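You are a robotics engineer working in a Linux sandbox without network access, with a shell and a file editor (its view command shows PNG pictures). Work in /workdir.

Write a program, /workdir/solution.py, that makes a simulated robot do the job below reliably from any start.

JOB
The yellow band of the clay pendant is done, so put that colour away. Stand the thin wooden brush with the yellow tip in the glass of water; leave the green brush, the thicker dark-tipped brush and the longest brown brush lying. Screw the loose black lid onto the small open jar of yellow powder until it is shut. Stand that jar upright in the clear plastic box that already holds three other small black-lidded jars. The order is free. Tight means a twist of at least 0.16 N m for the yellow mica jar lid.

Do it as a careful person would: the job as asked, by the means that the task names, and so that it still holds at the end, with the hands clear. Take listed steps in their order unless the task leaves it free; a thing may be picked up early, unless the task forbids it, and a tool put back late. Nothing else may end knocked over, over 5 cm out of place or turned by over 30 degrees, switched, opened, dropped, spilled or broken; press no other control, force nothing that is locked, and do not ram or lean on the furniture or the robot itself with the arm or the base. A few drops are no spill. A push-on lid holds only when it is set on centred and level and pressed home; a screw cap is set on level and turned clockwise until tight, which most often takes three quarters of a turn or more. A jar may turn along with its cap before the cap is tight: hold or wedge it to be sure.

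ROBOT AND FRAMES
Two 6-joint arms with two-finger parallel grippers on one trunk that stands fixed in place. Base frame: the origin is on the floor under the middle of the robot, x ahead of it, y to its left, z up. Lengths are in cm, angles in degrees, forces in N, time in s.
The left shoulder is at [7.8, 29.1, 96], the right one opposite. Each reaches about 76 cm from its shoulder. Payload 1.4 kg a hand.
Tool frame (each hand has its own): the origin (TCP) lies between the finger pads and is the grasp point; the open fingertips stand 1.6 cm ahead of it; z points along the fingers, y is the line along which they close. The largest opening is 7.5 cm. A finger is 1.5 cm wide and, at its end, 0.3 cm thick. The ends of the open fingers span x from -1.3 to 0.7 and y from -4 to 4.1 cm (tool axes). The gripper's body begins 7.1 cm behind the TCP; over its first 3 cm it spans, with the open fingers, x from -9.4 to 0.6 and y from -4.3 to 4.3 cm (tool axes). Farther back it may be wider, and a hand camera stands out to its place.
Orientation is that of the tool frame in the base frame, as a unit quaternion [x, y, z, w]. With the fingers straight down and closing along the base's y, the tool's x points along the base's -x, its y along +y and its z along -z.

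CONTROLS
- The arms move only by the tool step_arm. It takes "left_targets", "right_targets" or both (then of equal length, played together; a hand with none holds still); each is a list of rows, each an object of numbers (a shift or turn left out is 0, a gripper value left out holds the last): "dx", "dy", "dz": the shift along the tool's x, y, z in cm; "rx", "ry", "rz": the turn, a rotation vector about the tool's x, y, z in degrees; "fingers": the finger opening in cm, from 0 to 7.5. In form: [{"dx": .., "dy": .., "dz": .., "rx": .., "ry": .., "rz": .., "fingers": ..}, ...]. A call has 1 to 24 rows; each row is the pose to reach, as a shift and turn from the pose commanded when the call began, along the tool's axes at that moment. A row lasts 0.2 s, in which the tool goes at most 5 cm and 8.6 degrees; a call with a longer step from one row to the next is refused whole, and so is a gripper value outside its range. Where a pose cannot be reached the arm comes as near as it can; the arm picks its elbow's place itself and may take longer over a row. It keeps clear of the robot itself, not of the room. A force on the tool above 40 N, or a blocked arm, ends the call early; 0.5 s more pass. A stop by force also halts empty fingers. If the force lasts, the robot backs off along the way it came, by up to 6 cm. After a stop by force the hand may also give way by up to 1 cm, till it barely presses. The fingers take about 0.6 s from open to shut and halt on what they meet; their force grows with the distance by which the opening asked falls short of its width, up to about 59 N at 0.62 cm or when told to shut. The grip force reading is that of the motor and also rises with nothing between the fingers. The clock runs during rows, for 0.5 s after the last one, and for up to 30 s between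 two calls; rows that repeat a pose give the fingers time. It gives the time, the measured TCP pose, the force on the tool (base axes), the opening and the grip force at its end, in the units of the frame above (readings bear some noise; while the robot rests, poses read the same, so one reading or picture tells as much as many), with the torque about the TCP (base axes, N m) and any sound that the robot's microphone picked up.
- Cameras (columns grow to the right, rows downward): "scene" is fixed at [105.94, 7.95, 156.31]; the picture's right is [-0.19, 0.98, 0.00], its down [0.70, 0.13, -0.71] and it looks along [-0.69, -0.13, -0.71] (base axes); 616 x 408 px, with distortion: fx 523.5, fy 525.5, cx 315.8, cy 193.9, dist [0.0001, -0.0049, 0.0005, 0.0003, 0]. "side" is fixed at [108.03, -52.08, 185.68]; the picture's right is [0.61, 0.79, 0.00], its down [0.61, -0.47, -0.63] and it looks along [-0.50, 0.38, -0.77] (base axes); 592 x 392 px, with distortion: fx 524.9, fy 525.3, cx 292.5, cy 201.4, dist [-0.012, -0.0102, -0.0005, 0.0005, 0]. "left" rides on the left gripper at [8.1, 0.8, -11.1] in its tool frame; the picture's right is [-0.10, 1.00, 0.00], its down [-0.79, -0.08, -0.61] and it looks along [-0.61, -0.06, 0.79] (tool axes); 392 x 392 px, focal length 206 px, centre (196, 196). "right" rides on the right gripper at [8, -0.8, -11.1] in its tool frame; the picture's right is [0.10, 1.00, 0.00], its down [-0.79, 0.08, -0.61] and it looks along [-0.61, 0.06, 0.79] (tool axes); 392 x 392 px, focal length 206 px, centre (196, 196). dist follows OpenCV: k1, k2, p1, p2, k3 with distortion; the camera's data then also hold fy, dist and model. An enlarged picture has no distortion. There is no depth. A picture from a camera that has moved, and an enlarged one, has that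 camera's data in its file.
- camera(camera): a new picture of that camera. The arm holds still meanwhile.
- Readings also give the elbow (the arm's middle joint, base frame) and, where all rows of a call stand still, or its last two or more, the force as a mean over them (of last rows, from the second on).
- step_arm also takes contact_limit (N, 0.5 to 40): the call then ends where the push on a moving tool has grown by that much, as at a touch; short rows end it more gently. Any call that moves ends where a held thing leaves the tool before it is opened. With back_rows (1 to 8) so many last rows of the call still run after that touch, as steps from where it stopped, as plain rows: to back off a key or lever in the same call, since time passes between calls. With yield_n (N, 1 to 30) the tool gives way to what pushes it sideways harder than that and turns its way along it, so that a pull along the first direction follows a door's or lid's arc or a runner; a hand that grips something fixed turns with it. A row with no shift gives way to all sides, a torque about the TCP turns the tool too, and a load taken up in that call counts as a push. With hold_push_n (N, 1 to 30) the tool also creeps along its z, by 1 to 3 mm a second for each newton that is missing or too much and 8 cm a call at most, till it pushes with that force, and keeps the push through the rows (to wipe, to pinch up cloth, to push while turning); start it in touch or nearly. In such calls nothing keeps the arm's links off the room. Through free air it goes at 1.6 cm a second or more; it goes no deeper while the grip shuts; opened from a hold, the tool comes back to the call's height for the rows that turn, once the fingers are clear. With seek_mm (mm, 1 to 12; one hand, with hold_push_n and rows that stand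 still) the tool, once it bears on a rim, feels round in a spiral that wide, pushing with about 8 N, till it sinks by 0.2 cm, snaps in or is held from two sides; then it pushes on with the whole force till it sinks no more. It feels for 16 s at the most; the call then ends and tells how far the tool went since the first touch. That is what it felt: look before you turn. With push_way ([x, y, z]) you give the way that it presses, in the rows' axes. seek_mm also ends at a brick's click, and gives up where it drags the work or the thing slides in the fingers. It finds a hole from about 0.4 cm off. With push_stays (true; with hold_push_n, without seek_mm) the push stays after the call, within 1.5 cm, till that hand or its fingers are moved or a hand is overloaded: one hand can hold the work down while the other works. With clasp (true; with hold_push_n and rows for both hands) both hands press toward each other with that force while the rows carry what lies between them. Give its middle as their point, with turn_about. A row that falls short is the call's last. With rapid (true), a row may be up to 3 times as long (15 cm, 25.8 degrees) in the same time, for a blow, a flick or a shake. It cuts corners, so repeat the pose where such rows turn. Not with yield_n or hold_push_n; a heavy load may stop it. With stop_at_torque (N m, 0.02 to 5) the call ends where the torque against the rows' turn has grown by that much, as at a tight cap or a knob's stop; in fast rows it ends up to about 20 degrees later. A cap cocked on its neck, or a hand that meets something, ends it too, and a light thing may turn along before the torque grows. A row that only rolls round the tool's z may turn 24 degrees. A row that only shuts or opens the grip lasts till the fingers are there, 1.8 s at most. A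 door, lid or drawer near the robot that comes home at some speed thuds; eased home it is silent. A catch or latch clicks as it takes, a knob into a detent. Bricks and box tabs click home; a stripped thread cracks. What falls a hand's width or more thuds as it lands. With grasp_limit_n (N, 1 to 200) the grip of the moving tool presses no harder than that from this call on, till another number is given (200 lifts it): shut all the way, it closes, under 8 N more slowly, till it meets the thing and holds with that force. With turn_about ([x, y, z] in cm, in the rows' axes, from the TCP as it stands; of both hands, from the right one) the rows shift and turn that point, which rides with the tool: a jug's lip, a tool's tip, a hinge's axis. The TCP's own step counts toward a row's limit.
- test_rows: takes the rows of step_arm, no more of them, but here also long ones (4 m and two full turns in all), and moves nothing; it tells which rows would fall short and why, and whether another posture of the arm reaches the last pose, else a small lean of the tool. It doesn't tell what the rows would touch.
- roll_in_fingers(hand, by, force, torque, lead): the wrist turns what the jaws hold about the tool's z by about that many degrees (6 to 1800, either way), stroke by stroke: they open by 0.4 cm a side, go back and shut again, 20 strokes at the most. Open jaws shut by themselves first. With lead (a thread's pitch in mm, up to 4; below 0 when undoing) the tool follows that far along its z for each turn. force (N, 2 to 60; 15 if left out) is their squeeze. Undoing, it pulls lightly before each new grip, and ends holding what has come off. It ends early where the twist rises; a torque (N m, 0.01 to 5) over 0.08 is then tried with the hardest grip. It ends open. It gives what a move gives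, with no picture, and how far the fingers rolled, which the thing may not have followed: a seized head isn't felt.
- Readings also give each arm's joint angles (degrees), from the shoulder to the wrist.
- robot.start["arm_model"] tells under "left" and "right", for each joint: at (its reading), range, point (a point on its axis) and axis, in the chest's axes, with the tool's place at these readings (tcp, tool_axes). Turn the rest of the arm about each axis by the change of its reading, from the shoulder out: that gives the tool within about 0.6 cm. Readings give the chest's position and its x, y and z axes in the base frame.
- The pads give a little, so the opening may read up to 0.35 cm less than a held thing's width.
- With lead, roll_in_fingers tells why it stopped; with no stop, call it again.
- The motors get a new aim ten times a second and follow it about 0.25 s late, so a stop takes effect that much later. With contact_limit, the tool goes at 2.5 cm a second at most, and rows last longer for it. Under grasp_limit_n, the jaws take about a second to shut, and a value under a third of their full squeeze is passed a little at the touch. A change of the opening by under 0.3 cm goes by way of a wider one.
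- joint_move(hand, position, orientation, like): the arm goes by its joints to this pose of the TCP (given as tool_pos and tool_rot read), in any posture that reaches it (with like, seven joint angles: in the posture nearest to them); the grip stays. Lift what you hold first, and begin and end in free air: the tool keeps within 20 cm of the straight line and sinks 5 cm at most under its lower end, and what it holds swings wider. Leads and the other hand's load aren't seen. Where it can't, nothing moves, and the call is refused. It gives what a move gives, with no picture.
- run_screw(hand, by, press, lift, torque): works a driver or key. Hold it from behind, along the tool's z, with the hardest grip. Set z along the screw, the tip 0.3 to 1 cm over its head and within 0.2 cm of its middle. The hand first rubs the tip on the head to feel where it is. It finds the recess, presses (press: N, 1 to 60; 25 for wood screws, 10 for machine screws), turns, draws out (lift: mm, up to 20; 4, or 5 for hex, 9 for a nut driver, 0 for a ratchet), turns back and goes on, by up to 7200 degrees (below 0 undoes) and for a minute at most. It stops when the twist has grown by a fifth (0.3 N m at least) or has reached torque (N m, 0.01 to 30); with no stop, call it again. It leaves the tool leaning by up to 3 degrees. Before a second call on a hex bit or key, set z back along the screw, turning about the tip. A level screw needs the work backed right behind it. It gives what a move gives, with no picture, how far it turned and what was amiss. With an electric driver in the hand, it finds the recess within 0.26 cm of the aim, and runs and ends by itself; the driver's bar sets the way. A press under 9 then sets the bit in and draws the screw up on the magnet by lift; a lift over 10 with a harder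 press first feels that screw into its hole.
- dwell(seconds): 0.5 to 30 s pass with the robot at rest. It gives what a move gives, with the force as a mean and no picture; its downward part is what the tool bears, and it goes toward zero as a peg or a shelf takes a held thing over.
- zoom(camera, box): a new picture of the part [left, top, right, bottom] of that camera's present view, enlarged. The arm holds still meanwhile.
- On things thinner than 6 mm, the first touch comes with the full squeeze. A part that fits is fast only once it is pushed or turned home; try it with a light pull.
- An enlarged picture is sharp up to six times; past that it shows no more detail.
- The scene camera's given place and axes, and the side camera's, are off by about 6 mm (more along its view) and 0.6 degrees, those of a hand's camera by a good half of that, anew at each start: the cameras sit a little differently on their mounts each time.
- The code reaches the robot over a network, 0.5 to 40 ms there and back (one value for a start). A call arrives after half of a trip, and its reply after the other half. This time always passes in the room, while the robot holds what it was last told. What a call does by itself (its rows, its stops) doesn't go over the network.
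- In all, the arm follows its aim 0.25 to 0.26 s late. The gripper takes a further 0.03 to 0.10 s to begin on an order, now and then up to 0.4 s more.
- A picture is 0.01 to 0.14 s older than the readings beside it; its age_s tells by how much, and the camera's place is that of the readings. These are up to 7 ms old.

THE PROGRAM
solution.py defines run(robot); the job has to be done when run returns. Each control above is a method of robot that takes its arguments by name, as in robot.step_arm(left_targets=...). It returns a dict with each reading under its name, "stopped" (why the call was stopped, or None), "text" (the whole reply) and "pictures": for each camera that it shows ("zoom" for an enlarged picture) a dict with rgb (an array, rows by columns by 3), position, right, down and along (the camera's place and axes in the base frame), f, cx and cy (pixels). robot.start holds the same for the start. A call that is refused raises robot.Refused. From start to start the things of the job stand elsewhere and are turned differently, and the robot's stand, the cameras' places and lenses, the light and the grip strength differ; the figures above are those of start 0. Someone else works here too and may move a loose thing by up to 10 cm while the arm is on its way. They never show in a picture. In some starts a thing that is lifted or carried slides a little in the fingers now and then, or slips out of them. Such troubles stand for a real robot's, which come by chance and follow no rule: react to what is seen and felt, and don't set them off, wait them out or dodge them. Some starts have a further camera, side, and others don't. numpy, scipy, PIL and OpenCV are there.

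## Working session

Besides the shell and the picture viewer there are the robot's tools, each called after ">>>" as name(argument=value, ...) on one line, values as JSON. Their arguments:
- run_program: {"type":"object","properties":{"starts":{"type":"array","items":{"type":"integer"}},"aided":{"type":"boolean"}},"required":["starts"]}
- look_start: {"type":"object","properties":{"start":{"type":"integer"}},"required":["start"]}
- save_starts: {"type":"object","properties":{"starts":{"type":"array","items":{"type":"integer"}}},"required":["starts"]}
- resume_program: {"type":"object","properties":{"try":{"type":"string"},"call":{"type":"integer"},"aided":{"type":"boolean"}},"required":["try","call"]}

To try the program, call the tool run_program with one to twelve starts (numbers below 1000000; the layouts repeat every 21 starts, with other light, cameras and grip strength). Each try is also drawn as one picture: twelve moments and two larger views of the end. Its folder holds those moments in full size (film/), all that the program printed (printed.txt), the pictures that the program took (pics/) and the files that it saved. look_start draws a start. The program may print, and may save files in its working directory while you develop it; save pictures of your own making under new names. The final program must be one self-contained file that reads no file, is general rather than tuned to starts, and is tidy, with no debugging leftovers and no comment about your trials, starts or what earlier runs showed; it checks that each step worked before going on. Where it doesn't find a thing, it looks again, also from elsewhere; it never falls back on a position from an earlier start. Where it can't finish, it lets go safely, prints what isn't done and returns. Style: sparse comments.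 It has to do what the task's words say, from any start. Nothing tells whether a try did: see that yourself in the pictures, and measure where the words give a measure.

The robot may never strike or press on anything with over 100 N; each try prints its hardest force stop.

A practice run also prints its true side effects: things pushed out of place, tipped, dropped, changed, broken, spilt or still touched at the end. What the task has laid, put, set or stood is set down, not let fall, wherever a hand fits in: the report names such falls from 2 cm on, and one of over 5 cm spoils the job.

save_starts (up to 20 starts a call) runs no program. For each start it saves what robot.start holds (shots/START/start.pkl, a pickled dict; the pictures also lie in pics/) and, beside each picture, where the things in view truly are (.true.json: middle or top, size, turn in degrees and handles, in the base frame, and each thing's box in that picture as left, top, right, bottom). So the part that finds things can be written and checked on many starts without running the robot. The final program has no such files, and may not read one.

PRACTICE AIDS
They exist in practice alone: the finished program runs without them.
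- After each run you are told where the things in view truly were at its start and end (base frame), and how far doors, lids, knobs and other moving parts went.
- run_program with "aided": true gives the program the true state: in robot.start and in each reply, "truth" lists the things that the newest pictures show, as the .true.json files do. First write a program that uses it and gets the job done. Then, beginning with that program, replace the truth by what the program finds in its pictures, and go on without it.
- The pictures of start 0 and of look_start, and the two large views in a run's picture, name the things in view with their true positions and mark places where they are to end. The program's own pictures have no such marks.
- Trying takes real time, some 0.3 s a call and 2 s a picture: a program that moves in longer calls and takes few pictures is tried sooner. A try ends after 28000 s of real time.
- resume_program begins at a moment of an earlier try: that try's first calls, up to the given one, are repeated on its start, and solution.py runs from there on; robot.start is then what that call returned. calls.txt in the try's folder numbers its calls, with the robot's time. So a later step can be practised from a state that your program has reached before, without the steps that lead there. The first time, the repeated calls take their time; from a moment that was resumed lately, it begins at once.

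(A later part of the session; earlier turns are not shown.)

>>> run_program(starts=[1777,20460,64019,99120,143334,272727,318065,404040,560011,678901,777003,912345], aided=false)

```text
start 1777: the program ran to its end; ended at 346 s after 216 calls; force stops 0; side effects: none; picture: runs/035_start1777/film.png
truly, at the start (base frame, cm): round paint brush middle [36.2, 11.5, 80.4], turned 92.0 degrees; water cup top [39.5, -1.9, 80.7], turned -90.0 degrees; yellow mica jar middle [46.1, 10.5, 81.8], turned 161.0 degrees; clear pigment box top [63.9, -20.6, 80.1], turned -116.0 degrees; short paint brush middle [39.2, 9.5, 80.4], turned -79.0 degrees; thin paint brush middle [42.4, 11.7, 80.4], turned -69.0 degrees; brush water glass middle [39.5, -1.8, 83.9], turned -90.0 degrees; paper scrap middle [43.7, 21.5, 80.3], its own corners [[37.3, 24.0, 80.7], [43.1, 14.7, 81.3], [50.2, 18.9, 80.8], [44.3, 28.4, 80.4]], 100% lying open; order form middle [37.1, -28.2, 80.0], its own corners [[30.6, -14.0, 80.1], [29.6, -41.9, 80.0], [43.6, -42.4, 80.0], [44.6, -14.5, 80.0]], 100% lying open; oval clay pendant middle [45.0, 22.3, 80.3], turned -60.0 degrees; yellow mica jar lid middle [43.0, 4.0, 80.8], turned -90.0 degrees; long paint brush middle [44.9, -5.8, 80.5], turned -7.0 degrees; silicone mat middle [48.5, 12.3, 80.1], turned -90.0 degrees; packing slip middle [47.4, -24.8, 80.0], its own corners [[42.7, -13.7, 80.0], [38.9, -33.3, 80.0], [52.1, -35.9, 80.0], [55.9, -16.3, 80.0]], 100% lying open; needle tool middle [51.8, 13.8, 80.5], turned -32.0 degrees; clay scrap middle [49.0, -29.4, 84.6], turned 168.0 degrees
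truly, at the end (base frame, cm): round paint brush middle [41.8, -4.5, 88.7], turned 128.0 degrees; water cup top [39.5, -1.9, 80.6], turned -90.0 degrees; yellow mica jar middle [67.0, -18.8, 81.8], turned -158.0 degrees; clear pigment box top [63.9, -20.6, 80.1], turned -116.0 degrees; order form middle [37.1, -28.2, 80.0], its own corners [[30.6, -14.0, 80.1], [29.6, -41.9, 80.0], [43.6, -42.4, 80.0], [44.6, -14.5, 80.0]], 100% lying open; clay scrap middle [49.0, -29.4, 84.6], turned 168.0 degrees; clear plastic bag middle [48.8, -29.3, 84.5]; clay scrap middle [48.8, -29.6, 83.9], turned -124.0 degrees; paper scrap middle [43.7, 21.5, 80.3], its own corners [[37.3, 24.0, 80.7], [43.1, 14.7, 81.3], [50.2, 18.9, 80.8], [44.3, 28.4, 80.4]], 100% lying open; clay scrap middle [49.2, -29.3, 83.2], turned -170.0 degrees; clay scrap middle [48.7, -29.6, 82.4], turned -138.0 degrees; oval clay pendant middle [45.0, 22.3, 80.3], turned -60.0 degrees; purple mica jar lid middle [50.3, 29.9, 83.0], turned 92.0 degrees; clay scrap middle [49.0, -29.5, 81.5], turned -164.0 degrees; packing slip middle [47.4, -24.8, 80.0], its own corners [[42.7, -13.7, 80.0], [38.9, -33.3, 80.0], [52.1, -35.9, 80.0], [55.9, -16.3, 80.0]], 100% lying open; clay scrap middle [48.9, -29.5, 80.7], turned -150.0 degrees

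start 20460: the program ran to its end; ended at 421 s after 262 calls; force stops 0; side effects: none; picture: runs/035_start20460/film.png
truly, at the start (base frame, cm): round paint brush middle [31.2, 11.5, 80.4], turned 92.0 degrees; water cup top [34.5, -1.9, 80.7], turned -90.0 degrees; yellow mica jar middle [41.1, 10.5, 81.8], turned 161.0 degrees; clear pigment box top [58.9, -20.6, 80.1], turned -116.0 degrees; brush water glass middle [34.5, -1.8, 83.9], turned -90.0 degrees; short paint brush middle [34.2, 9.5, 80.4], turned -79.0 degrees; long paint brush middle [39.9, -5.8, 80.5], turned -7.0 degrees; thin paint brush middle [37.4, 11.7, 80.4], turned -69.0 degrees; yellow mica jar lid middle [38.0, 4.0, 80.8], turned -90.0 degrees; glitter pot lid middle [42.9, -2.1, 80.9], turned -70.0 degrees; glitter pot middle [42.9, -2.1, 80.6], turned -70.0 degrees; order form middle [32.1, -28.2, 80.0], its own corners [[25.6, -14.0, 80.1], [24.6, -41.9, 80.0], [38.6, -42.4, 80.0], [39.6, -14.5, 80.0]], 100% lying open; paper scrap middle [38.7, 21.5, 80.3], its own corners [[32.3, 24.0, 80.7], [38.1, 14.7, 81.3], [45.2, 18.9, 80.8], [39.3, 28.4, 80.4]], 100% lying open; silicone mat middle [43.5, 12.3, 80.1], turned -90.0 degrees; oval clay pendant middle [40.0, 22.3, 80.3], turned -60.0 degrees; green mica jar lid middle [50.0, -3.0, 83.0], turned 35.0 degrees
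truly, at the end (base frame, cm): round paint brush middle [37.5, -3.7, 88.6], turned 146.0 degrees; water cup top [34.5, -1.9, 80.6], turned -90.0 degrees; yellow mica jar middle [62.0, -18.6, 81.8], turned 166.0 degrees; clear pigment box top [58.9, -20.6, 80.1], turned -116.0 degrees; order form middle [32.1, -28.2, 80.0], its own corners [[25.6, -14.0, 80.1], [24.6, -41.9, 80.0], [38.6, -42.4, 80.0], [39.6, -14.5, 80.0]], 100% lying open; clay scrap middle [44.0, -29.4, 84.6], turned 168.0 degrees; clear plastic bag middle [43.8, -29.3, 84.5]; clay scrap middle [43.8, -29.6, 83.9], turned -124.0 degrees; clay scrap middle [44.2, -29.3, 83.2], turned -170.0 degrees; purple mica jar lid middle [45.3, 29.9, 83.0], turned 92.0 degrees; clay scrap middle [43.7, -29.6, 82.4], turned -138.0 degrees; paper scrap middle [38.7, 21.5, 80.3], its own corners [[32.3, 24.0, 80.7], [38.1, 14.7, 81.3], [45.2, 18.9, 80.8], [39.3, 28.4, 80.4]], 100% lying open; oval clay pendant middle [40.0, 22.3, 80.3], turned -60.0 degrees; clay scrap middle [44.0, -29.5, 81.5], turned -164.0 degrees; purple mica jar middle [45.3, 29.9, 81.8], turned 92.0 degrees; clay scrap middle [43.9, -29.5, 80.7], turned -150.0 degrees

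start 64019: the program ran to its end; ended at 394 s after 246 calls; force stops 0; side effects: none; picture: runs/035_start64019/film.png
truly, at the start (base frame, cm): round paint brush middle [36.2, 11.5, 80.4], turned 92.0 degrees; water cup top [39.5, -1.9, 80.7], turned -90.0 degrees; yellow mica jar middle [46.1, 10.5, 81.8], turned 161.0 degrees; clear pigment box top [63.9, -20.6, 80.1], turned -116.0 degrees; brush water glass middle [39.5, -1.8, 83.9], turned -90.0 degrees; order form middle [37.1, -28.2, 80.0], its own corners [[30.6, -14.0, 80.1], [29.6, -41.9, 80.0], [43.6, -42.4, 80.0], [44.6, -14.5, 80.0]], 100% lying open; long paint brush middle [44.9, -5.8, 80.5], turned -7.0 degrees; short paint brush middle [39.2, 9.5, 80.4], turned -79.0 degrees; thin paint brush middle [42.4, 11.7, 80.4], turned -69.0 degrees; glitter pot lid middle [47.9, -2.1, 80.9], turned -70.0 degrees; yellow mica jar lid middle [43.0, 4.0, 80.8], turned -90.0 degrees; glitter pot middle [47.9, -2.1, 80.6], turned -70.0 degrees; packing slip middle [47.4, -24.8, 80.0], its own corners [[42.7, -13.7, 80.0], [38.9, -33.3, 80.0], [52.1, -35.9, 80.0], [55.9, -16.3, 80.0]], 100% lying open; clay scrap middle [49.0, -29.4, 84.6], turned 168.0 degrees; clear plastic bag middle [48.8, -29.3, 84.5]; clay scrap middle [48.8, -29.6, 83.9], turned -124.0 degrees
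truly, at the end (base frame, cm): round paint brush middle [42.2, -4.1, 88.6], turned 141.0 degrees; water cup top [39.5, -1.9, 80.6], turned -90.0 degrees; yellow mica jar middle [66.6, -18.8, 81.8], turned 88.0 degrees; clear pigment box top [63.9, -20.6, 80.1], turned -116.0 degrees; order form middle [37.1, -28.2, 80.0], its own corners [[30.6, -14.0, 80.1], [29.6, -41.9, 80.0], [43.6, -42.4, 80.0], [44.6, -14.5, 80.0]], 100% lying open; clay scrap middle [49.0, -29.4, 84.6], turned 168.0 degrees; clear plastic bag middle [48.8, -29.3, 84.5]; clay scrap middle [48.8, -29.6, 83.9], turned -124.0 degrees; paper scrap middle [43.7, 21.5, 80.3], its own corners [[37.3, 24.0, 80.7], [43.1, 14.7, 81.3], [50.2, 18.9, 80.8], [44.3, 28.4, 80.4]], 100% lying open; clay scrap middle [49.2, -29.3, 83.2], turned -170.0 degrees; oval clay pendant middle [45.0, 22.3, 80.3], turned -60.0 degrees; clay scrap middle [48.7, -29.6, 82.4], turned -138.0 degrees; purple mica jar lid middle [50.3, 29.9, 83.0], turned 92.0 degrees; clay scrap middle [49.0, -29.5, 81.5], turned -164.0 degrees; packing slip middle [47.4, -24.8, 80.0], its own corners [[42.7, -13.7, 80.0], [38.9, -33.3, 80.0], [52.1, -35.9, 80.0], [55.9, -16.3, 80.0]], 100% lying open; clay scrap middle [48.9, -29.5, 80.7], turned -150.0 degrees

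start 99120: the program ran to its end; ended at 346 s after 220 calls; force stops 0; side effects: none; picture: runs/035_start99120/film.png
truly, at the start (base frame, cm): round paint brush middle [36.2, 16.5, 80.4], turned 92.0 degrees; water cup top [39.5, 3.1, 80.7], turned -90.0 degrees; yellow mica jar middle [46.1, 15.5, 81.8], turned 161.0 degrees; clear pigment box top [63.9, -15.6, 80.1], turned -116.0 degrees; short paint brush middle [39.2, 14.5, 80.4], turned -79.0 degrees; thin paint brush middle [42.4, 16.7, 80.4], turned -69.0 degrees; brush water glass middle [39.5, 3.2, 83.9], turned -90.0 degrees; paper scrap middle [43.7, 26.5, 80.3], its own corners [[37.3, 29.0, 80.7], [43.1, 19.7, 81.3], [50.2, 23.9, 80.8], [44.3, 33.4, 80.4]], 100% lying open; oval clay pendant middle [45.0, 27.3, 80.3], turned -60.0 degrees; yellow mica jar lid middle [43.0, 9.0, 80.8], turned -90.0 degrees; silicone mat middle [48.5, 17.3, 80.1], turned -90.0 degrees; needle tool middle [51.8, 18.8, 80.5], turned -32.0 degrees; long paint brush middle [44.9, -0.8, 80.5], turned -7.0 degrees; purple mica jar lid middle [50.3, 34.9, 83.0], turned 92.0 degrees; order form middle [37.1, -23.2, 80.0], its own corners [[30.6, -9.0, 80.1], [29.6, -36.9, 80.0], [43.6, -37.4, 80.0], [44.6, -9.5, 80.0]], 100% lying open; purple mica jar middle [50.3, 34.9, 81.8], turned 92.0 degrees
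truly, at the end (base frame, cm): round paint brush middle [42.2, 0.9, 88.6], turned 138.0 degrees; water cup top [39.5, 3.1, 80.6], turned -90.0 degrees; yellow mica jar middle [67.1, -14.1, 81.8], turned -165.0 degrees; clear pigment box top [63.9, -15.6, 80.1], turned -116.0 degrees; order form middle [37.1, -23.2, 80.0], its own corners [[30.6, -9.0, 80.1], [29.6, -36.9, 80.0], [43.6, -37.4, 80.0], [44.6, -9.5, 80.0]], 100% lying open; paper scrap middle [43.7, 26.5, 80.3], its own corners [[37.3, 29.0, 80.7], [43.1, 19.7, 81.3], [50.2, 23.9, 80.8], [44.3, 33.4, 80.4]], 100% lying open; clay scrap middle [49.0, -24.4, 84.6], turned 168.0 degrees; oval clay pendant middle [45.0, 27.3, 80.3], turned -60.0 degrees; clear plastic bag middle [48.8, -24.3, 84.5]; clay scrap middle [48.8, -24.6, 83.9], turned -124.0 degrees; paper wipe middle [41.8, -42.8, 80.6], its own corners [[36.2, -38.9, 80.9], [36.4, -46.9, 81.0], [47.3, -46.7, 81.1], [47.1, -38.4, 81.1]], 73% lying open; short paint brush middle [39.2, 14.5, 80.4], turned -79.0 degrees; clay scrap middle [49.2, -24.3, 83.2], turned -170.0 degrees; clay scrap middle [48.7, -24.6, 82.4], turned -138.0 degrees; thin paint brush middle [42.4, 16.7, 80.4], turned -69.0 degrees; purple mica jar lid middle [50.3, 34.9, 83.0], turned 92.0 degrees

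start 143334: the program ran to its end; ended at 350 s after 226 calls; force stops 0; side effects: none; picture: runs/035_start143334/film.png
truly, at the start (base frame, cm): round paint brush middle [36.2, 11.5, 80.4], turned 92.0 degrees; water cup top [39.5, -1.9, 80.7], turned -90.0 degrees; yellow mica jar middle [46.1, 10.5, 81.8], turned 161.0 degrees; clear pigment box top [63.9, -20.6, 80.1], turned -116.0 degrees; brush water glass middle [39.5, -1.8, 83.9], turned -90.0 degrees; short paint brush middle [39.2, 9.5, 80.4], turned -79.0 degrees; thin paint brush middle [42.4, 11.7, 80.4], turned -69.0 degrees; yellow mica jar lid middle [43.0, 4.0, 80.8], turned -90.0 degrees; paper scrap middle [43.7, 21.5, 80.3], its own corners [[37.3, 24.0, 80.7], [43.1, 14.7, 81.3], [50.2, 18.9, 80.8], [44.3, 28.4, 80.4]], 100% lying open; long paint brush middle [44.9, -5.8, 80.5], turned -7.0 degrees; order form middle [37.1, -28.2, 80.0], its own corners [[30.6, -14.0, 80.1], [29.6, -41.9, 80.0], [43.6, -42.4, 80.0], [44.6, -14.5, 80.0]], 100% lying open; oval clay pendant middle [45.0, 22.3, 80.3], turned -60.0 degrees; silicone mat middle [48.5, 12.3, 80.1], turned -90.0 degrees; glitter pot lid middle [47.9, -2.1, 80.9], turned -70.0 degrees; glitter pot middle [47.9, -2.1, 80.6], turned -70.0 degrees; packing slip middle [47.4, -24.8, 80.0], its own corners [[42.7, -13.7, 80.0], [38.9, -33.3, 80.0], [52.1, -35.9, 80.0], [55.9, -16.3, 80.0]], 100% lying open
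truly, at the end (base frame, cm): round paint brush middle [42.2, -4.1, 88.6], turned 141.0 degrees; water cup top [39.5, -1.9, 80.6], turned -90.0 degrees; yellow mica jar middle [66.9, -18.5, 81.8], turned 6.0 degrees; clear pigment box top [63.9, -20.6, 80.1], turned -116.0 degrees; order form middle [37.1, -28.2, 80.0], its own corners [[30.6, -14.0, 80.1], [29.6, -41.9, 80.0], [43.6, -42.4, 80.0], [44.6, -14.5, 80.0]], 100% lying open; clay scrap middle [49.0, -29.4, 84.6], turned 168.0 degrees; clear plastic bag middle [48.8, -29.3, 84.5]; clay scrap middle [48.8, -29.6, 83.9], turned -124.0 degrees; paper scrap middle [43.7, 21.5, 80.3], its own corners [[37.3, 24.0, 80.7], [43.1, 14.7, 81.3], [50.2, 18.9, 80.8], [44.3, 28.4, 80.4]], 100% lying open; oval clay pendant middle [45.0, 22.3, 80.3], turned -60.0 degrees; clay scrap middle [49.2, -29.3, 83.2], turned -170.0 degrees; purple mica jar lid middle [50.3, 29.9, 83.0], turned 92.0 degrees; clay scrap middle [48.7, -29.6, 82.4], turned -138.0 degrees; clay scrap middle [49.0, -29.5, 81.5], turned -164.0 degrees; packing slip middle [47.4, -24.8, 80.0], its own corners [[42.7, -13.7, 80.0], [38.9, -33.3, 80.0], [52.1, -35.9, 80.0], [55.9, -16.3, 80.0]], 100% lying open; purple mica jar middle [50.3, 29.9, 81.8], turned 92.0 degrees

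start 272727: the program ran to its end; ended at 360 s after 224 calls; force stops 0; side effects: none; picture: runs/035_start272727/film.png
truly, at the start (base frame, cm): round paint brush middle [36.2, 16.5, 80.4], turned 92.0 degrees; water cup top [39.5, 3.1, 80.7], turned -90.0 degrees; yellow mica jar middle [46.1, 15.5, 81.8], turned 161.0 degrees; clear pigment box top [63.9, -15.6, 80.1], turned -116.0 degrees; short paint brush middle [39.2, 14.5, 80.4], turned -79.0 degrees; brush water glass middle [39.5, 3.2, 83.9], turned -90.0 degrees; order form middle [37.1, -23.2, 80.0], its own corners [[30.6, -9.0, 80.1], [29.6, -36.9, 80.0], [43.6, -37.4, 80.0], [44.6, -9.5, 80.0]], 100% lying open; thin paint brush middle [42.4, 16.7, 80.4], turned -69.0 degrees; yellow mica jar lid middle [43.0, 9.0, 80.8], turned -90.0 degrees; clay scrap middle [49.0, -24.4, 84.6], turned 168.0 degrees; clear plastic bag middle [48.8, -24.3, 84.5]; packing slip middle [47.4, -19.8, 80.0], its own corners [[42.7, -8.7, 80.0], [38.9, -28.3, 80.0], [52.1, -30.9, 80.0], [55.9, -11.3, 80.0]], 100% lying open; clay scrap middle [48.8, -24.6, 83.9], turned -124.0 degrees; long paint brush middle [44.9, -0.8, 80.5], turned -7.0 degrees; clay scrap middle [49.2, -24.3, 83.2], turned -170.0 degrees; clay scrap middle [48.7, -24.6, 82.4], turned -138.0 degrees
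truly, at the end (base frame, cm): round paint brush middle [42.2, 0.9, 88.6], turned 141.0 degrees; water cup top [39.5, 3.1, 80.6], turned -90.0 degrees; yellow mica jar middle [66.8, -13.7, 81.8], turned -165.0 degrees; clear pigment box top [63.9, -15.6, 80.1], turned -116.0 degrees; order form middle [37.1, -23.2, 80.0], its own corners [[30.6, -9.0, 80.1], [29.6, -36.9, 80.0], [43.6, -37.4, 80.0], [44.6, -9.5, 80.0]], 100% lying open; paper scrap middle [43.7, 26.5, 80.3], its own corners [[37.3, 29.0, 80.7], [43.1, 19.7, 81.3], [50.2, 23.9, 80.8], [44.3, 33.4, 80.4]], 100% lying open; oval clay pendant middle [45.0, 27.3, 80.3], turned -60.0 degrees; clay scrap middle [49.0, -24.4, 84.6], turned 168.0 degrees; clear plastic bag middle [48.8, -24.3, 84.5]; clay scrap middle [48.8, -24.6, 83.9], turned -124.0 degrees; paper wipe middle [41.8, -42.8, 80.6], its own corners [[36.2, -38.9, 80.9], [36.4, -46.9, 81.0], [47.3, -46.7, 81.1], [47.1, -38.4, 81.1]], 73% lying open; short paint brush middle [39.2, 14.5, 80.4], turned -79.0 degrees; thin paint brush middle [42.4, 16.7, 80.4], turned -69.0 degrees; clay scrap middle [49.2, -24.3, 83.2], turned -170.0 degrees; clay scrap middle [48.7, -24.6, 82.4], turned -138.0 degrees; purple mica jar lid middle [50.3, 34.9, 83.0], turned 92.0 degrees

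start 318065: the program ran to its end; ended at 371 s after 233 calls; force stops 0; side effects: none; picture: runs/035_start318065/film.png
truly, at the start (base frame, cm): round paint brush middle [36.2, 11.5, 80.4], turned 92.0 degrees; water cup top [39.5, -1.9, 80.7], turned -90.0 degrees; yellow mica jar middle [46.1, 10.6, 81.8], turned 161.0 degrees; clear pigment box top [63.9, -20.6, 80.1], turned -116.0 degrees; short paint brush middle [39.2, 9.5, 80.4], turned -79.0 degrees; brush water glass middle [39.5, -1.8, 83.9], turned -90.0 degrees; thin paint brush middle [42.4, 11.7, 80.4], turned -69.0 degrees; yellow mica jar lid middle [43.0, 4.0, 80.8], turned -90.0 degrees; paper scrap middle [43.7, 21.5, 80.3], its own corners [[37.3, 24.0, 80.7], [43.1, 14.7, 81.3], [50.2, 18.9, 80.8], [44.3, 28.4, 80.4]], 100% lying open; oval clay pendant middle [45.0, 22.3, 80.3], turned -60.0 degrees; silicone mat middle [48.5, 12.4, 80.1], turned -90.0 degrees; needle tool middle [51.8, 13.8, 80.5], turned -32.0 degrees; long paint brush middle [44.9, -5.8, 80.5], turned -7.0 degrees; bead pot lid middle [52.2, 6.6, 81.2], turned 67.0 degrees; glitter pot lid middle [47.9, -2.1, 80.9], turned -70.0 degrees; bead pot middle [52.2, 6.6, 80.7], turned 67.0 degrees
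truly, at the end (base frame, cm): round paint brush middle [42.5, -3.8, 88.7], turned 146.0 degrees; water cup top [39.6, -1.9, 80.6], turned -91.0 degrees; yellow mica jar middle [66.9, -18.7, 81.8], turned -4.0 degrees; clear pigment box top [63.9, -20.6, 80.1], turned -116.0 degrees; order form middle [37.1, -28.2, 80.0], its own corners [[30.6, -14.0, 80.1], [29.6, -41.9, 80.0], [43.6, -42.4, 80.0], [44.6, -14.5, 80.0]], 100% lying open; clay scrap middle [49.0, -29.4, 84.6], turned 168.0 degrees; clear plastic bag middle [48.8, -29.3, 84.5]; clay scrap middle [48.8, -29.6, 83.9], turned -124.0 degrees; paper scrap middle [43.7, 21.5, 80.3], its own corners [[37.3, 24.0, 80.7], [43.1, 14.7, 81.3], [50.2, 18.9, 80.8], [44.3, 28.4, 80.4]], 100% lying open; clay scrap middle [49.2, -29.3, 83.2], turned -170.0 degrees; oval clay pendant middle [45.0, 22.3, 80.3], turned -60.0 degrees; clay scrap middle [48.7, -29.6, 82.4], turned -138.0 degrees; purple mica jar lid middle [50.3, 29.9, 83.0], turned 92.0 degrees; clay scrap middle [49.0, -29.5, 81.5], turned -164.0 degrees; packing slip middle [47.4, -24.8, 80.0], its own corners [[42.7, -13.7, 80.0], [38.9, -33.3, 80.0], [52.1, -35.9, 80.0], [55.9, -16.3, 80.0]], 100% lying open; clay scrap middle [48.9, -29.5, 80.7], turned -150.0 degrees

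start 404040: the program ran to its end; ended at 340 s after 218 calls; force stops 0; side effects: none; picture: runs/035_start404040/film.png
truly, at the start (base frame, cm): round paint brush middle [36.2, 16.5, 80.4], turned 92.0 degrees; water cup top [39.5, 3.1, 80.7], turned -90.0 degrees; yellow mica jar middle [46.1, 15.5, 81.8], turned 161.0 degrees; clear pigment box top [63.9, -15.6, 80.1], turned -116.0 degrees; short paint brush middle [39.2, 14.5, 80.4], turned -79.0 degrees; order form middle [37.1, -23.2, 80.0], its own corners [[30.6, -9.0, 80.1], [29.6, -36.9, 80.0], [43.6, -37.4, 80.0], [44.6, -9.5, 80.0]], 100% lying open; brush water glass middle [39.5, 3.2, 83.9], turned -90.0 degrees; thin paint brush middle [42.4, 16.7, 80.4], turned -69.0 degrees; yellow mica jar lid middle [43.0, 9.0, 80.8], turned -90.0 degrees; clay scrap middle [49.0, -24.4, 84.6], turned 168.0 degrees; clear plastic bag middle [48.8, -24.3, 84.5]; long paint brush middle [44.9, -0.8, 80.5], turned -7.0 degrees; packing slip middle [47.4, -19.8, 80.0], its own corners [[42.7, -8.7, 80.0], [38.9, -28.3, 80.0], [52.1, -30.9, 80.0], [55.9, -11.3, 80.0]], 100% lying open; clay scrap middle [48.8, -24.6, 83.9], turned -124.0 degrees; paper scrap middle [43.7, 26.5, 80.3], its own corners [[37.3, 29.0, 80.7], [43.1, 19.7, 81.3], [50.2, 23.9, 80.8], [44.3, 33.4, 80.4]], 100% lying open; clay scrap middle [49.2, -24.3, 83.2], turned -170.0 degrees
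truly, at the end (base frame, cm): round paint brush middle [42.2, 0.9, 88.6], turned 141.0 degrees; water cup top [39.5, 3.1, 80.6], turned -90.0 degrees; yellow mica jar middle [67.1, -14.2, 81.8], turned -154.0 degrees; clear pigment box top [63.9, -15.6, 80.1], turned -116.0 degrees; order form middle [37.1, -23.2, 80.0], its own corners [[30.6, -9.0, 80.1], [29.6, -36.9, 80.0], [43.6, -37.4, 80.0], [44.6, -9.5, 80.0]], 100% lying open; paper scrap middle [43.7, 26.5, 80.3], its own corners [[37.3, 29.0, 80.7], [43.1, 19.7, 81.3], [50.2, 23.9, 80.8], [44.3, 33.4, 80.4]], 100% lying open; oval clay pendant middle [45.0, 27.3, 80.3], turned -60.0 degrees; clay scrap middle [49.0, -24.4, 84.6], turned 168.0 degrees; clear plastic bag middle [48.8, -24.3, 84.5]; clay scrap middle [48.8, -24.6, 83.9], turned -124.0 degrees; paper wipe middle [41.8, -42.8, 80.6], its own corners [[36.2, -38.9, 80.9], [36.4, -46.9, 81.0], [47.3, -46.7, 81.1], [47.1, -38.4, 81.1]], 73% lying open; short paint brush middle [39.2, 14.5, 80.4], turned -79.0 degrees; thin paint brush middle [42.4, 16.7, 80.4], turned -69.0 degrees; clay scrap middle [49.2, -24.3, 83.2], turned -170.0 degrees; clay scrap middle [48.7, -24.6, 82.4], turned -138.0 degrees; purple mica jar lid middle [50.3, 34.9, 83.0], turned 92.0 degrees

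start 560011: the program ran to its end; ended at 340 s after 211 calls; force stops 0; side effects: none; picture: runs/035_start560011/film.png
truly, at the start (base frame, cm): round paint brush middle [31.2, 11.5, 80.4], turned 92.0 degrees; water cup top [34.5, -1.9, 80.7], turned -90.0 degrees; yellow mica jar middle [41.1, 10.5, 81.8], turned 161.0 degrees; clear pigment box top [58.9, -20.6, 80.1], turned -116.0 degrees; brush water glass middle [34.5, -1.8, 83.9], turned -90.0 degrees; short paint brush middle [34.2, 9.5, 80.4], turned -79.0 degrees; yellow mica jar lid middle [38.0, 4.0, 80.8], turned -90.0 degrees; thin paint brush middle [37.4, 11.7, 80.4], turned -69.0 degrees; long paint brush middle [39.9, -5.8, 80.5], turned -7.0 degrees; glitter pot lid middle [42.9, -2.1, 80.9], turned -70.0 degrees; silicone mat middle [43.5, 12.3, 80.1], turned -90.0 degrees; glitter pot middle [42.9, -2.1, 80.6], turned -70.0 degrees; paper scrap middle [38.7, 21.5, 80.3], its own corners [[32.3, 24.0, 80.7], [38.1, 14.7, 81.3], [45.2, 18.9, 80.8], [39.3, 28.4, 80.4]], 100% lying open; bead pot lid middle [47.2, 6.6, 81.2], turned 67.0 degrees; oval clay pendant middle [40.0, 22.3, 80.3], turned -60.0 degrees; bead pot middle [47.2, 6.6, 80.7], turned 67.0 degrees
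truly, at the end (base frame, cm): round paint brush middle [36.0, -5.0, 88.6], turned 114.0 degrees; water cup top [34.5, -1.9, 80.6], turned -90.0 degrees; yellow mica jar middle [62.3, -18.6, 81.8], turned -149.0 degrees; clear pigment box top [58.9, -20.6, 80.1], turned -116.0 degrees; order form middle [32.1, -28.2, 80.0], its own corners [[25.6, -14.0, 80.1], [24.6, -41.9, 80.0], [38.6, -42.4, 80.0], [39.6, -14.5, 80.0]], 100% lying open; clay scrap middle [44.0, -29.4, 84.6], turned 168.0 degrees; clear plastic bag middle [43.8, -29.3, 84.5]; clay scrap middle [43.8, -29.6, 83.9], turned -124.0 degrees; clay scrap middle [44.2, -29.3, 83.2], turned -170.0 degrees; clay scrap middle [43.7, -29.6, 82.4], turned -138.0 degrees; purple mica jar lid middle [45.3, 29.9, 83.0], turned 92.0 degrees; paper scrap middle [38.7, 21.5, 80.3], its own corners [[32.3, 24.0, 80.7], [38.1, 14.7, 81.3], [45.2, 18.9, 80.8], [39.3, 28.4, 80.4]], 100% lying open; oval clay pendant middle [40.0, 22.3, 80.3], turned -60.0 degrees; clay scrap middle [44.0, -29.5, 81.5], turned -164.0 degrees; clay scrap middle [43.9, -29.5, 80.7], turned -150.0 degrees; packing slip middle [42.4, -24.8, 80.0], its own corners [[37.7, -13.7, 80.0], [33.9, -33.3, 80.0], [47.1, -35.9, 80.0], [50.9, -16.3, 80.0]], 100% lying open

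start 678901: the program ran to its end; ended at 359 s after 228 calls; force stops 0; side effects: none; picture: runs/035_start678901/film.png
truly, at the start (base frame, cm): round paint brush middle [36.2, 11.5, 80.4], turned 92.0 degrees; water cup top [39.5, -1.9, 80.7], turned -90.0 degrees; yellow mica jar middle [46.1, 10.5, 81.8], turned 161.0 degrees; clear pigment box top [63.9, -20.6, 80.1], turned -116.0 degrees; brush water glass middle [39.5, -1.8, 83.9], turned -90.0 degrees; short paint brush middle [39.2, 9.5, 80.4], turned -79.0 degrees; thin paint brush middle [42.4, 11.7, 80.4], turned -69.0 degrees; paper scrap middle [43.7, 21.5, 80.3], its own corners [[37.3, 24.0, 80.7], [43.1, 14.7, 81.3], [50.2, 18.9, 80.8], [44.3, 28.4, 80.4]], 100% lying open; yellow mica jar lid middle [43.0, 4.0, 80.8], turned -90.0 degrees; long paint brush middle [44.9, -5.8, 80.5], turned -7.0 degrees; oval clay pendant middle [45.0, 22.3, 80.3], turned -60.0 degrees; order form middle [37.1, -28.2, 80.0], its own corners [[30.6, -14.0, 80.1], [29.6, -41.9, 80.0], [43.6, -42.4, 80.0], [44.6, -14.5, 80.0]], 100% lying open; silicone mat middle [48.5, 12.3, 80.1], turned -90.0 degrees; glitter pot lid middle [47.9, -2.1, 80.9], turned -70.0 degrees; glitter pot middle [47.9, -2.1, 80.6], turned -70.0 degrees; needle tool middle [51.8, 13.8, 80.5], turned -32.0 degrees
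truly, at the end (base frame, cm): round paint brush middle [39.9, -5.3, 88.7], turned 98.0 degrees; water cup top [39.5, -1.9, 80.6], turned -90.0 degrees; yellow mica jar middle [67.6, -18.3, 81.8], turned -139.0 degrees; clear pigment box top [63.9, -20.6, 80.1], turned -116.0 degrees; order form middle [37.1, -28.2, 80.0], its own corners [[30.6, -14.0, 80.1], [29.6, -41.9, 80.0], [43.6, -42.4, 80.0], [44.6, -14.5, 80.0]], 100% lying open; clay scrap middle [49.0, -29.4, 84.6], turned 168.0 degrees; clear plastic bag middle [48.8, -29.3, 84.5]; clay scrap middle [48.8, -29.6, 83.9], turned -124.0 degrees; paper scrap middle [43.7, 21.5, 80.3], its own corners [[37.3, 24.0, 80.7], [43.1, 14.7, 81.3], [50.2, 18.9, 80.8], [44.3, 28.4, 80.4]], 100% lying open; clay scrap middle [49.2, -29.3, 83.2], turned -170.0 degrees; clay scrap middle [48.7, -29.6, 82.4], turned -138.0 degrees; oval clay pendant middle [45.0, 22.3, 80.3], turned -60.0 degrees; purple mica jar lid middle [50.3, 29.9, 83.0], turned 92.0 degrees; clay scrap middle [49.0, -29.5, 81.5], turned -164.0 degrees; packing slip middle [47.4, -24.8, 80.0], its own corners [[42.7, -13.7, 80.0], [38.9, -33.3, 80.0], [52.1, -35.9, 80.0], [55.9, -16.3, 80.0]], 100% lying open; clay scrap middle [48.9, -29.5, 80.7], turned -150.0 degrees

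start 777003: the program ran to its end; ended at 401 s after 252 calls; force stops 0; side effects: none; picture: runs/035_start777003/film.png
truly, at the start (base frame, cm): round paint brush middle [36.2, 16.5, 80.4], turned 92.0 degrees; water cup top [39.5, 3.1, 80.7], turned -90.0 degrees; yellow mica jar middle [46.1, 15.6, 81.8], turned 161.0 degrees; clear pigment box top [63.9, -15.6, 80.1], turned -116.0 degrees; short paint brush middle [39.2, 14.5, 80.4], turned -79.0 degrees; thin paint brush middle [42.4, 16.7, 80.4], turned -69.0 degrees; brush water glass middle [39.5, 3.2, 83.9], turned -90.0 degrees; yellow mica jar lid middle [43.0, 9.0, 80.8], turned -90.0 degrees; paper scrap middle [43.7, 26.5, 80.3], its own corners [[37.3, 29.0, 80.7], [43.1, 19.7, 81.3], [50.2, 23.9, 80.8], [44.3, 33.4, 80.4]], 100% lying open; order form middle [37.1, -23.2, 80.0], its own corners [[30.6, -9.0, 80.1], [29.6, -36.9, 80.0], [43.6, -37.4, 80.0], [44.6, -9.5, 80.0]], 100% lying open; oval clay pendant middle [45.0, 27.3, 80.3], turned -60.0 degrees; silicone mat middle [48.5, 17.4, 80.1], turned -90.0 degrees; long paint brush middle [44.9, -0.8, 80.5], turned -7.0 degrees; needle tool middle [51.8, 18.8, 80.5], turned -32.0 degrees; bead pot lid middle [52.2, 11.6, 81.2], turned 67.0 degrees; glitter pot lid middle [47.9, 2.9, 80.9], turned -70.0 degrees
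truly, at the end (base frame, cm): round paint brush middle [42.3, 0.9, 88.7], turned 138.0 degrees; water cup top [39.5, 3.1, 80.6], turned -90.0 degrees; yellow mica jar middle [67.2, -14.1, 81.8], turned 153.0 degrees; clear pigment box top [63.9, -15.6, 80.1], turned -116.0 degrees; order form middle [37.1, -23.2, 80.0], its own corners [[30.6, -9.0, 80.1], [29.6, -36.9, 80.0], [43.6, -37.4, 80.0], [44.6, -9.5, 80.0]], 100% lying open; paper scrap middle [43.7, 26.5, 80.3], its own corners [[37.3, 29.0, 80.7], [43.1, 19.7, 81.3], [50.2, 23.9, 80.8], [44.3, 33.4, 80.4]], 100% lying open; oval clay pendant middle [45.0, 27.3, 80.3], turned -60.0 degrees; clay scrap middle [49.0, -24.4, 84.6], turned 168.0 degrees; clear plastic bag middle [48.8, -24.3, 84.5]; clay scrap middle [48.8, -24.6, 83.9], turned -124.0 degrees; short paint brush middle [39.2, 14.5, 80.4], turned -79.0 degrees; paper wipe middle [41.8, -42.8, 80.6], its own corners [[36.2, -38.9, 80.9], [36.4, -46.9, 81.0], [47.3, -46.7, 81.1], [47.1, -38.4, 81.1]], 73% lying open; thin paint brush middle [42.4, 16.7, 80.4], turned -69.0 degrees; clay scrap middle [49.2, -24.3, 83.2], turned -170.0 degrees; clay scrap middle [48.7, -24.6, 82.4], turned -138.0 degrees; purple mica jar lid middle [50.3, 34.9, 83.0], turned 92.0 degrees

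start 912345: the program ran to its end; ended at 350 s after 222 calls; force stops 0; side effects: none; picture: runs/035_start912345/film.png
truly, at the start (base frame, cm): round paint brush middle [36.2, 16.5, 80.4], turned 92.0 degrees; water cup top [39.5, 3.1, 80.7], turned -90.0 degrees; yellow mica jar middle [46.1, 15.5, 81.8], turned 161.0 degrees; clear pigment box top [63.9, -15.6, 80.1], turned -116.0 degrees; short paint brush middle [39.2, 14.5, 80.4], turned -79.0 degrees; order form middle [37.1, -23.2, 80.0], its own corners [[30.6, -9.0, 80.1], [29.6, -36.9, 80.0], [43.6, -37.4, 80.0], [44.6, -9.5, 80.0]], 100% lying open; brush water glass middle [39.5, 3.2, 83.9], turned -90.0 degrees; thin paint brush middle [42.4, 16.7, 80.4], turned -69.0 degrees; yellow mica jar lid middle [43.0, 9.0, 80.8], turned -90.0 degrees; clay scrap middle [49.0, -24.4, 84.6], turned 168.0 degrees; clear plastic bag middle [48.8, -24.3, 84.5]; long paint brush middle [44.9, -0.8, 80.5], turned -7.0 degrees; packing slip middle [47.4, -19.8, 80.0], its own corners [[42.7, -8.7, 80.0], [38.9, -28.3, 80.0], [52.1, -30.9, 80.0], [55.9, -11.3, 80.0]], 100% lying open; clay scrap middle [48.8, -24.6, 83.9], turned -124.0 degrees; paper scrap middle [43.7, 26.5, 80.3], its own corners [[37.3, 29.0, 80.7], [43.1, 19.7, 81.3], [50.2, 23.9, 80.8], [44.3, 33.4, 80.4]], 100% lying open; clay scrap middle [49.2, -24.3, 83.2], turned -170.0 degrees
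truly, at the end (base frame, cm): round paint brush middle [42.2, 0.9, 88.6], turned 139.0 degrees; water cup top [39.5, 3.1, 80.6], turned -90.0 degrees; yellow mica jar middle [66.8, -14.6, 81.8], turned 130.0 degrees; clear pigment box top [63.9, -15.6, 80.1], turned -116.0 degrees; order form middle [37.1, -23.2, 80.0], its own corners [[30.6, -9.0, 80.1], [29.6, -36.9, 80.0], [43.6, -37.4, 80.0], [44.6, -9.5, 80.0]], 100% lying open; paper scrap middle [43.7, 26.5, 80.3], its own corners [[37.3, 29.0, 80.7], [43.1, 19.7, 81.3], [50.2, 23.9, 80.8], [44.3, 33.4, 80.4]], 100% lying open; oval clay pendant middle [45.0, 27.3, 80.3], turned -60.0 degrees; clay scrap middle [49.0, -24.4, 84.6], turned 168.0 degrees; clear plastic bag middle [48.8, -24.3, 84.5]; clay scrap middle [48.8, -24.6, 83.9], turned -124.0 degrees; paper wipe middle [41.8, -42.8, 80.6], its own corners [[36.2, -38.9, 80.9], [36.4, -46.9, 81.0], [47.3, -46.7, 81.1], [47.1, -38.4, 81.1]], 73% lying open; short paint brush middle [39.2, 14.5, 80.4], turned -79.0 degrees; clay scrap middle [49.2, -24.3, 83.2], turned -170.0 degrees; clay scrap middle [48.7, -24.6, 82.4], turned -138.0 degrees; thin paint brush middle [42.4, 16.7, 80.4], turned -69.0 degrees; purple mica jar lid middle [50.3, 34.9, 83.0], turned 92.0 degrees
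```

```bash
cd /workdir && cp solution.py tmp/final_035.py && rm -rf tmp/src_035 && cp -r src tmp/src_035 && ls runs/035_start1777 && for d in runs/035_*; do echo "$d: printed=[$(cat $d/printed.txt | tr '\n' ' ')]"; done; grep -n "stop_at_torque" runs/035_start1777/calls.txt | cut -c1-400 | head; head -5 runs/035_start1777/calls.txt | cut -c1-300
```

```text
calls.txt
film
film.png
pics
printed.txt
solution.py
runs/035_start143334: printed=[]
runs/035_start1777: printed=[]
runs/035_start20460: printed=[]
runs/035_start272727: printed=[]
runs/035_start318065: printed=[]
runs/035_start404040: printed=[]
runs/035_start560011: printed=[]
runs/035_start64019: printed=[]
runs/035_start678901: printed=[]
runs/035_start777003: printed=[]
runs/035_start912345: printed=[]
runs/035_start99120: printed=[]
1 1.8 s step_arm
2 3.3 s step_arm
3 3.3 s camera
4 3.3 s zoom
5 3.3 s zoom
```

View /workdir/runs/035_start318065/film.png

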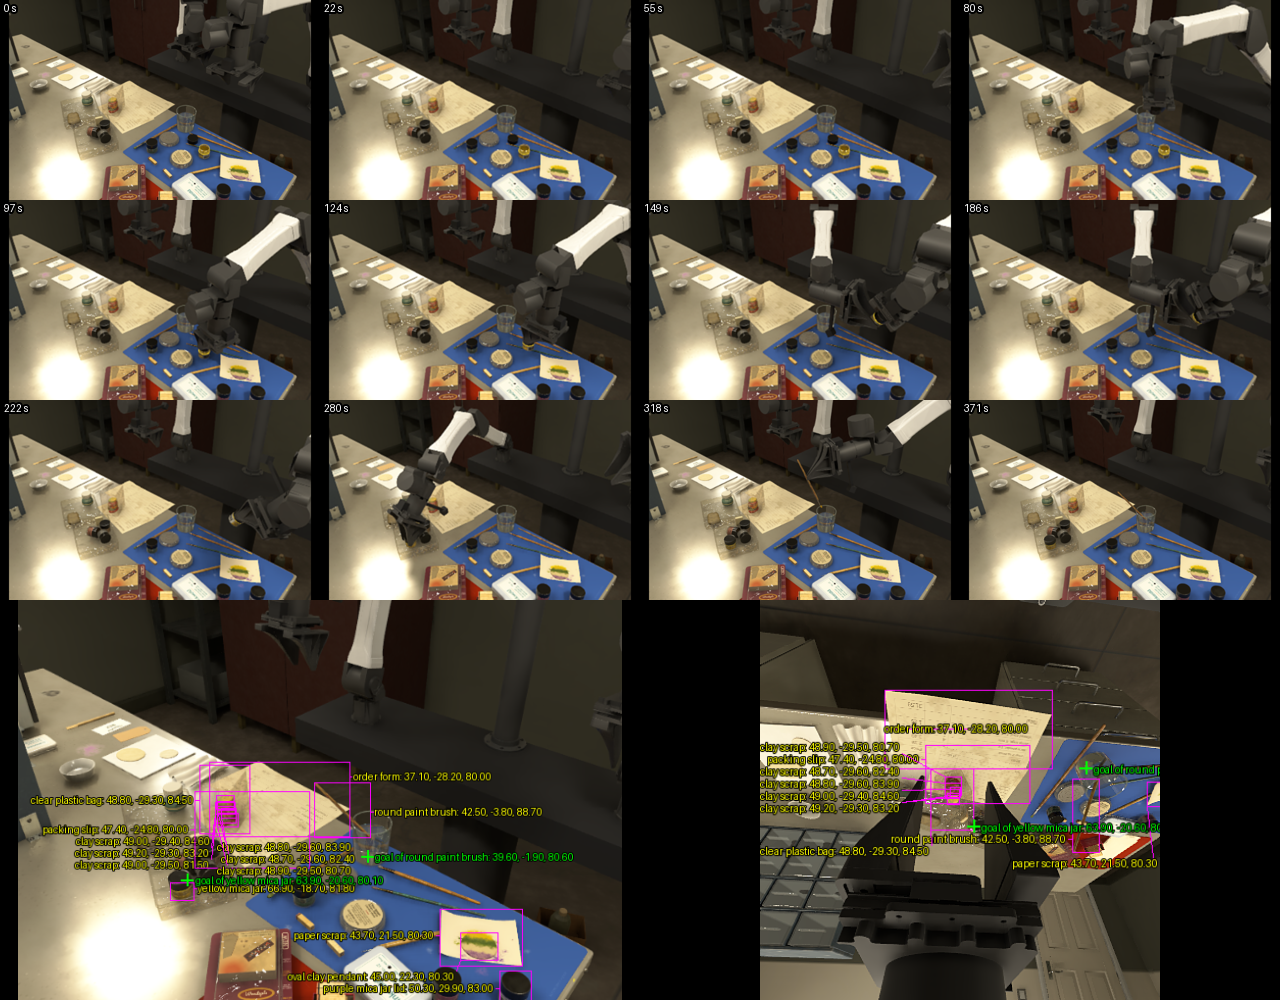

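```bash
cd /workdir && ls runs/035_start318065/film | head -20; ls runs/035_start318065/pics | tail -4; grep -v -E "^[0-9]+ [0-9.]+ s (step_arm|camera|zoom)$" runs/035_start318065/calls.txt | head; cat mkfault.py fault_body.py
```

```text
00_0s.png
01_22s.png
02_55s.png
03_80s.png
04_97s.png
05_124s.png
06_149s.png
07_186s.png
08_222s.png
09_280s.png
10_318s.png
11_371s.png
265_right.json
265_right.png
267_right.json
267_right.png
"""mkfault.py start:scenario ... -> fault.py"""
import sys,pickle,glob
plan={}
for a in sys.argv[1:]:
    n,sc=a.split(':');f=glob.glob(f'shots/{n}/start.pkl')
    st=pickle.load(open(f[0],'rb')) if f else pickle.load(open(sorted(glob.glob(f'runs/*_start{n}/rec.pkl'))[-1],'rb'))['start']
    plan[tuple(round(x) for x in st['pictures']['scene']['position'])]=(sc,int(n))
assert len(plan)==len(sys.argv)-1
open('fault.py','w').write(f'PLAN={plan!r}\n'+open('fault_body.py').read())
import copy as _copy
_survey, _put = Job.survey, Job.put
_S = {}


def _place(job, top):
    hold, arm = job.hold, job.hold.arm
    attitudes = [hold.upright(yaw) for yaw in YAWS if abs(wrap(yaw - bearing(top - arm.chain.points[0]))) < 110]
    choice = job.choose([(0, arm, [(top - R @ hold.point + rise * UP, R) for rise in (0, 3)]) for R in attitudes], OPENING, most=500)
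    job.travel(arm, *choice[2][1])
    job.set_down(top, yaw_of(choice[2][0][1]))


def _shift(job, sc, d, rot):
    if sc in ("lid", "jar"):
        depth = LID_GRIP if sc == "lid" else BODY_GRIP
        job.take(sc, job.arms, [0, 8, 16], depth)
        _place(job, job.hold.home + d)
        print("MOVED", sc, job.known[sc])
    if sc == "brush":
        ends = job.known["brush"]
        job.take_brush()
        hold, arm = job.hold, job.hold.arm
        p, R = hold.pose
        M, c = turn([0, 0, rot]), ends.mean(0)
        line = c + d + (ends - c) @ M.T
        q, Q = c + d + M @ (p - c), M @ R
        job.travel(arm, q + 3 * UP, Q)
        arm.press(q, Q)
        job.release(1.9)
        arm.move(q + 3 * UP, Q)
        print("MOVED brush", line[[0, -1]].ravel())
    if sc == "glass":
        rim = job.known["glass"]
        job.note("glass", None)
        to = rim + d
        _, arm, poses = job.choose([(0, a, [(rim - 0.7 * UP, attitude(y)), (to - 0.7 * UP, attitude(y))]) for a in job.arms for y in YAWS], 7.5)
        (p, R), (q, _) = poses
        job.travel(arm, p + 3.5 * UP, R, fingers=7.5)
        arm.move(p, R, within=0.15, speed=0.7)
        arm.grip(0, 30)
        arm.move(p + 4.5 * UP, R, speed=0.6)
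        arm.move(q + 4.5 * UP, R, speed=0.6)
        arm.move(q + 0.5 * UP, R, speed=0.6)
        arm.press(q - 0.2 * UP, R)
        arm.relax()
        arm.grip(7.5)
        arm.move(q + 3.5 * UP, R)
        print("MOVED glass", to)
    if sc == "box":
        c = job.known["box"]
        side = max(((c[k] + c[(k + 1) % 4]) / 2 for k in range(4)), key=lambda m: m[1])
        arm, R = job.right, attitude(bearing(side - c.mean(0)) - 90, 35)
        p = side - 0.6 * UP
        job.travel(arm, p + 4 * UP, R, fingers=3)
        arm.move(p, R, speed=0.7)
        arm.grip(0, 30)
        arm.move(p + d, R, speed=0.4)
        arm.relax()
        arm.grip(3)
        arm.move(p + d + 4 * UP, R)
        print("MOVED box", d)


def _survey2(job):
    _survey(job)
    if not _S:
        key = tuple(round(x) for x in job.robot.start["pictures"]["scene"]["position"])
        _S["sc"], *more = PLAN[key][0].split(",")
        dx, dy, rot = map(float, (more + [0, 0, 0])[:3])
        _S["d"] = np.array([dx, dy, 0])
        stale = _copy.deepcopy((job.known, job.last_seen, job.relief))
        _shift(job, _S["sc"], _S["d"], rot)
        for arm in job.arms:
            job.park(arm)
        job.known, job.last_seen, job.relief = stale
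        log("INJECTED " + _S["sc"], job.left)


def _put2(job, suits=lambda top: True):
    if _S["sc"] == "closed" and job.tight:
        _S["sc"], home = None, at_height(job.hold.home, job.level + 0.1 + CLOSED_HEIGHT)
        stale = _copy.deepcopy(job.relief)
        _place(job, home + _S["d"])
        print("MOVED closed jar", job.known["jar"])
        job.relief = stale
        job.note("jar", home)
    else:
        _put(job, suits)


Job.survey, Job.put = _survey2, _put2
```

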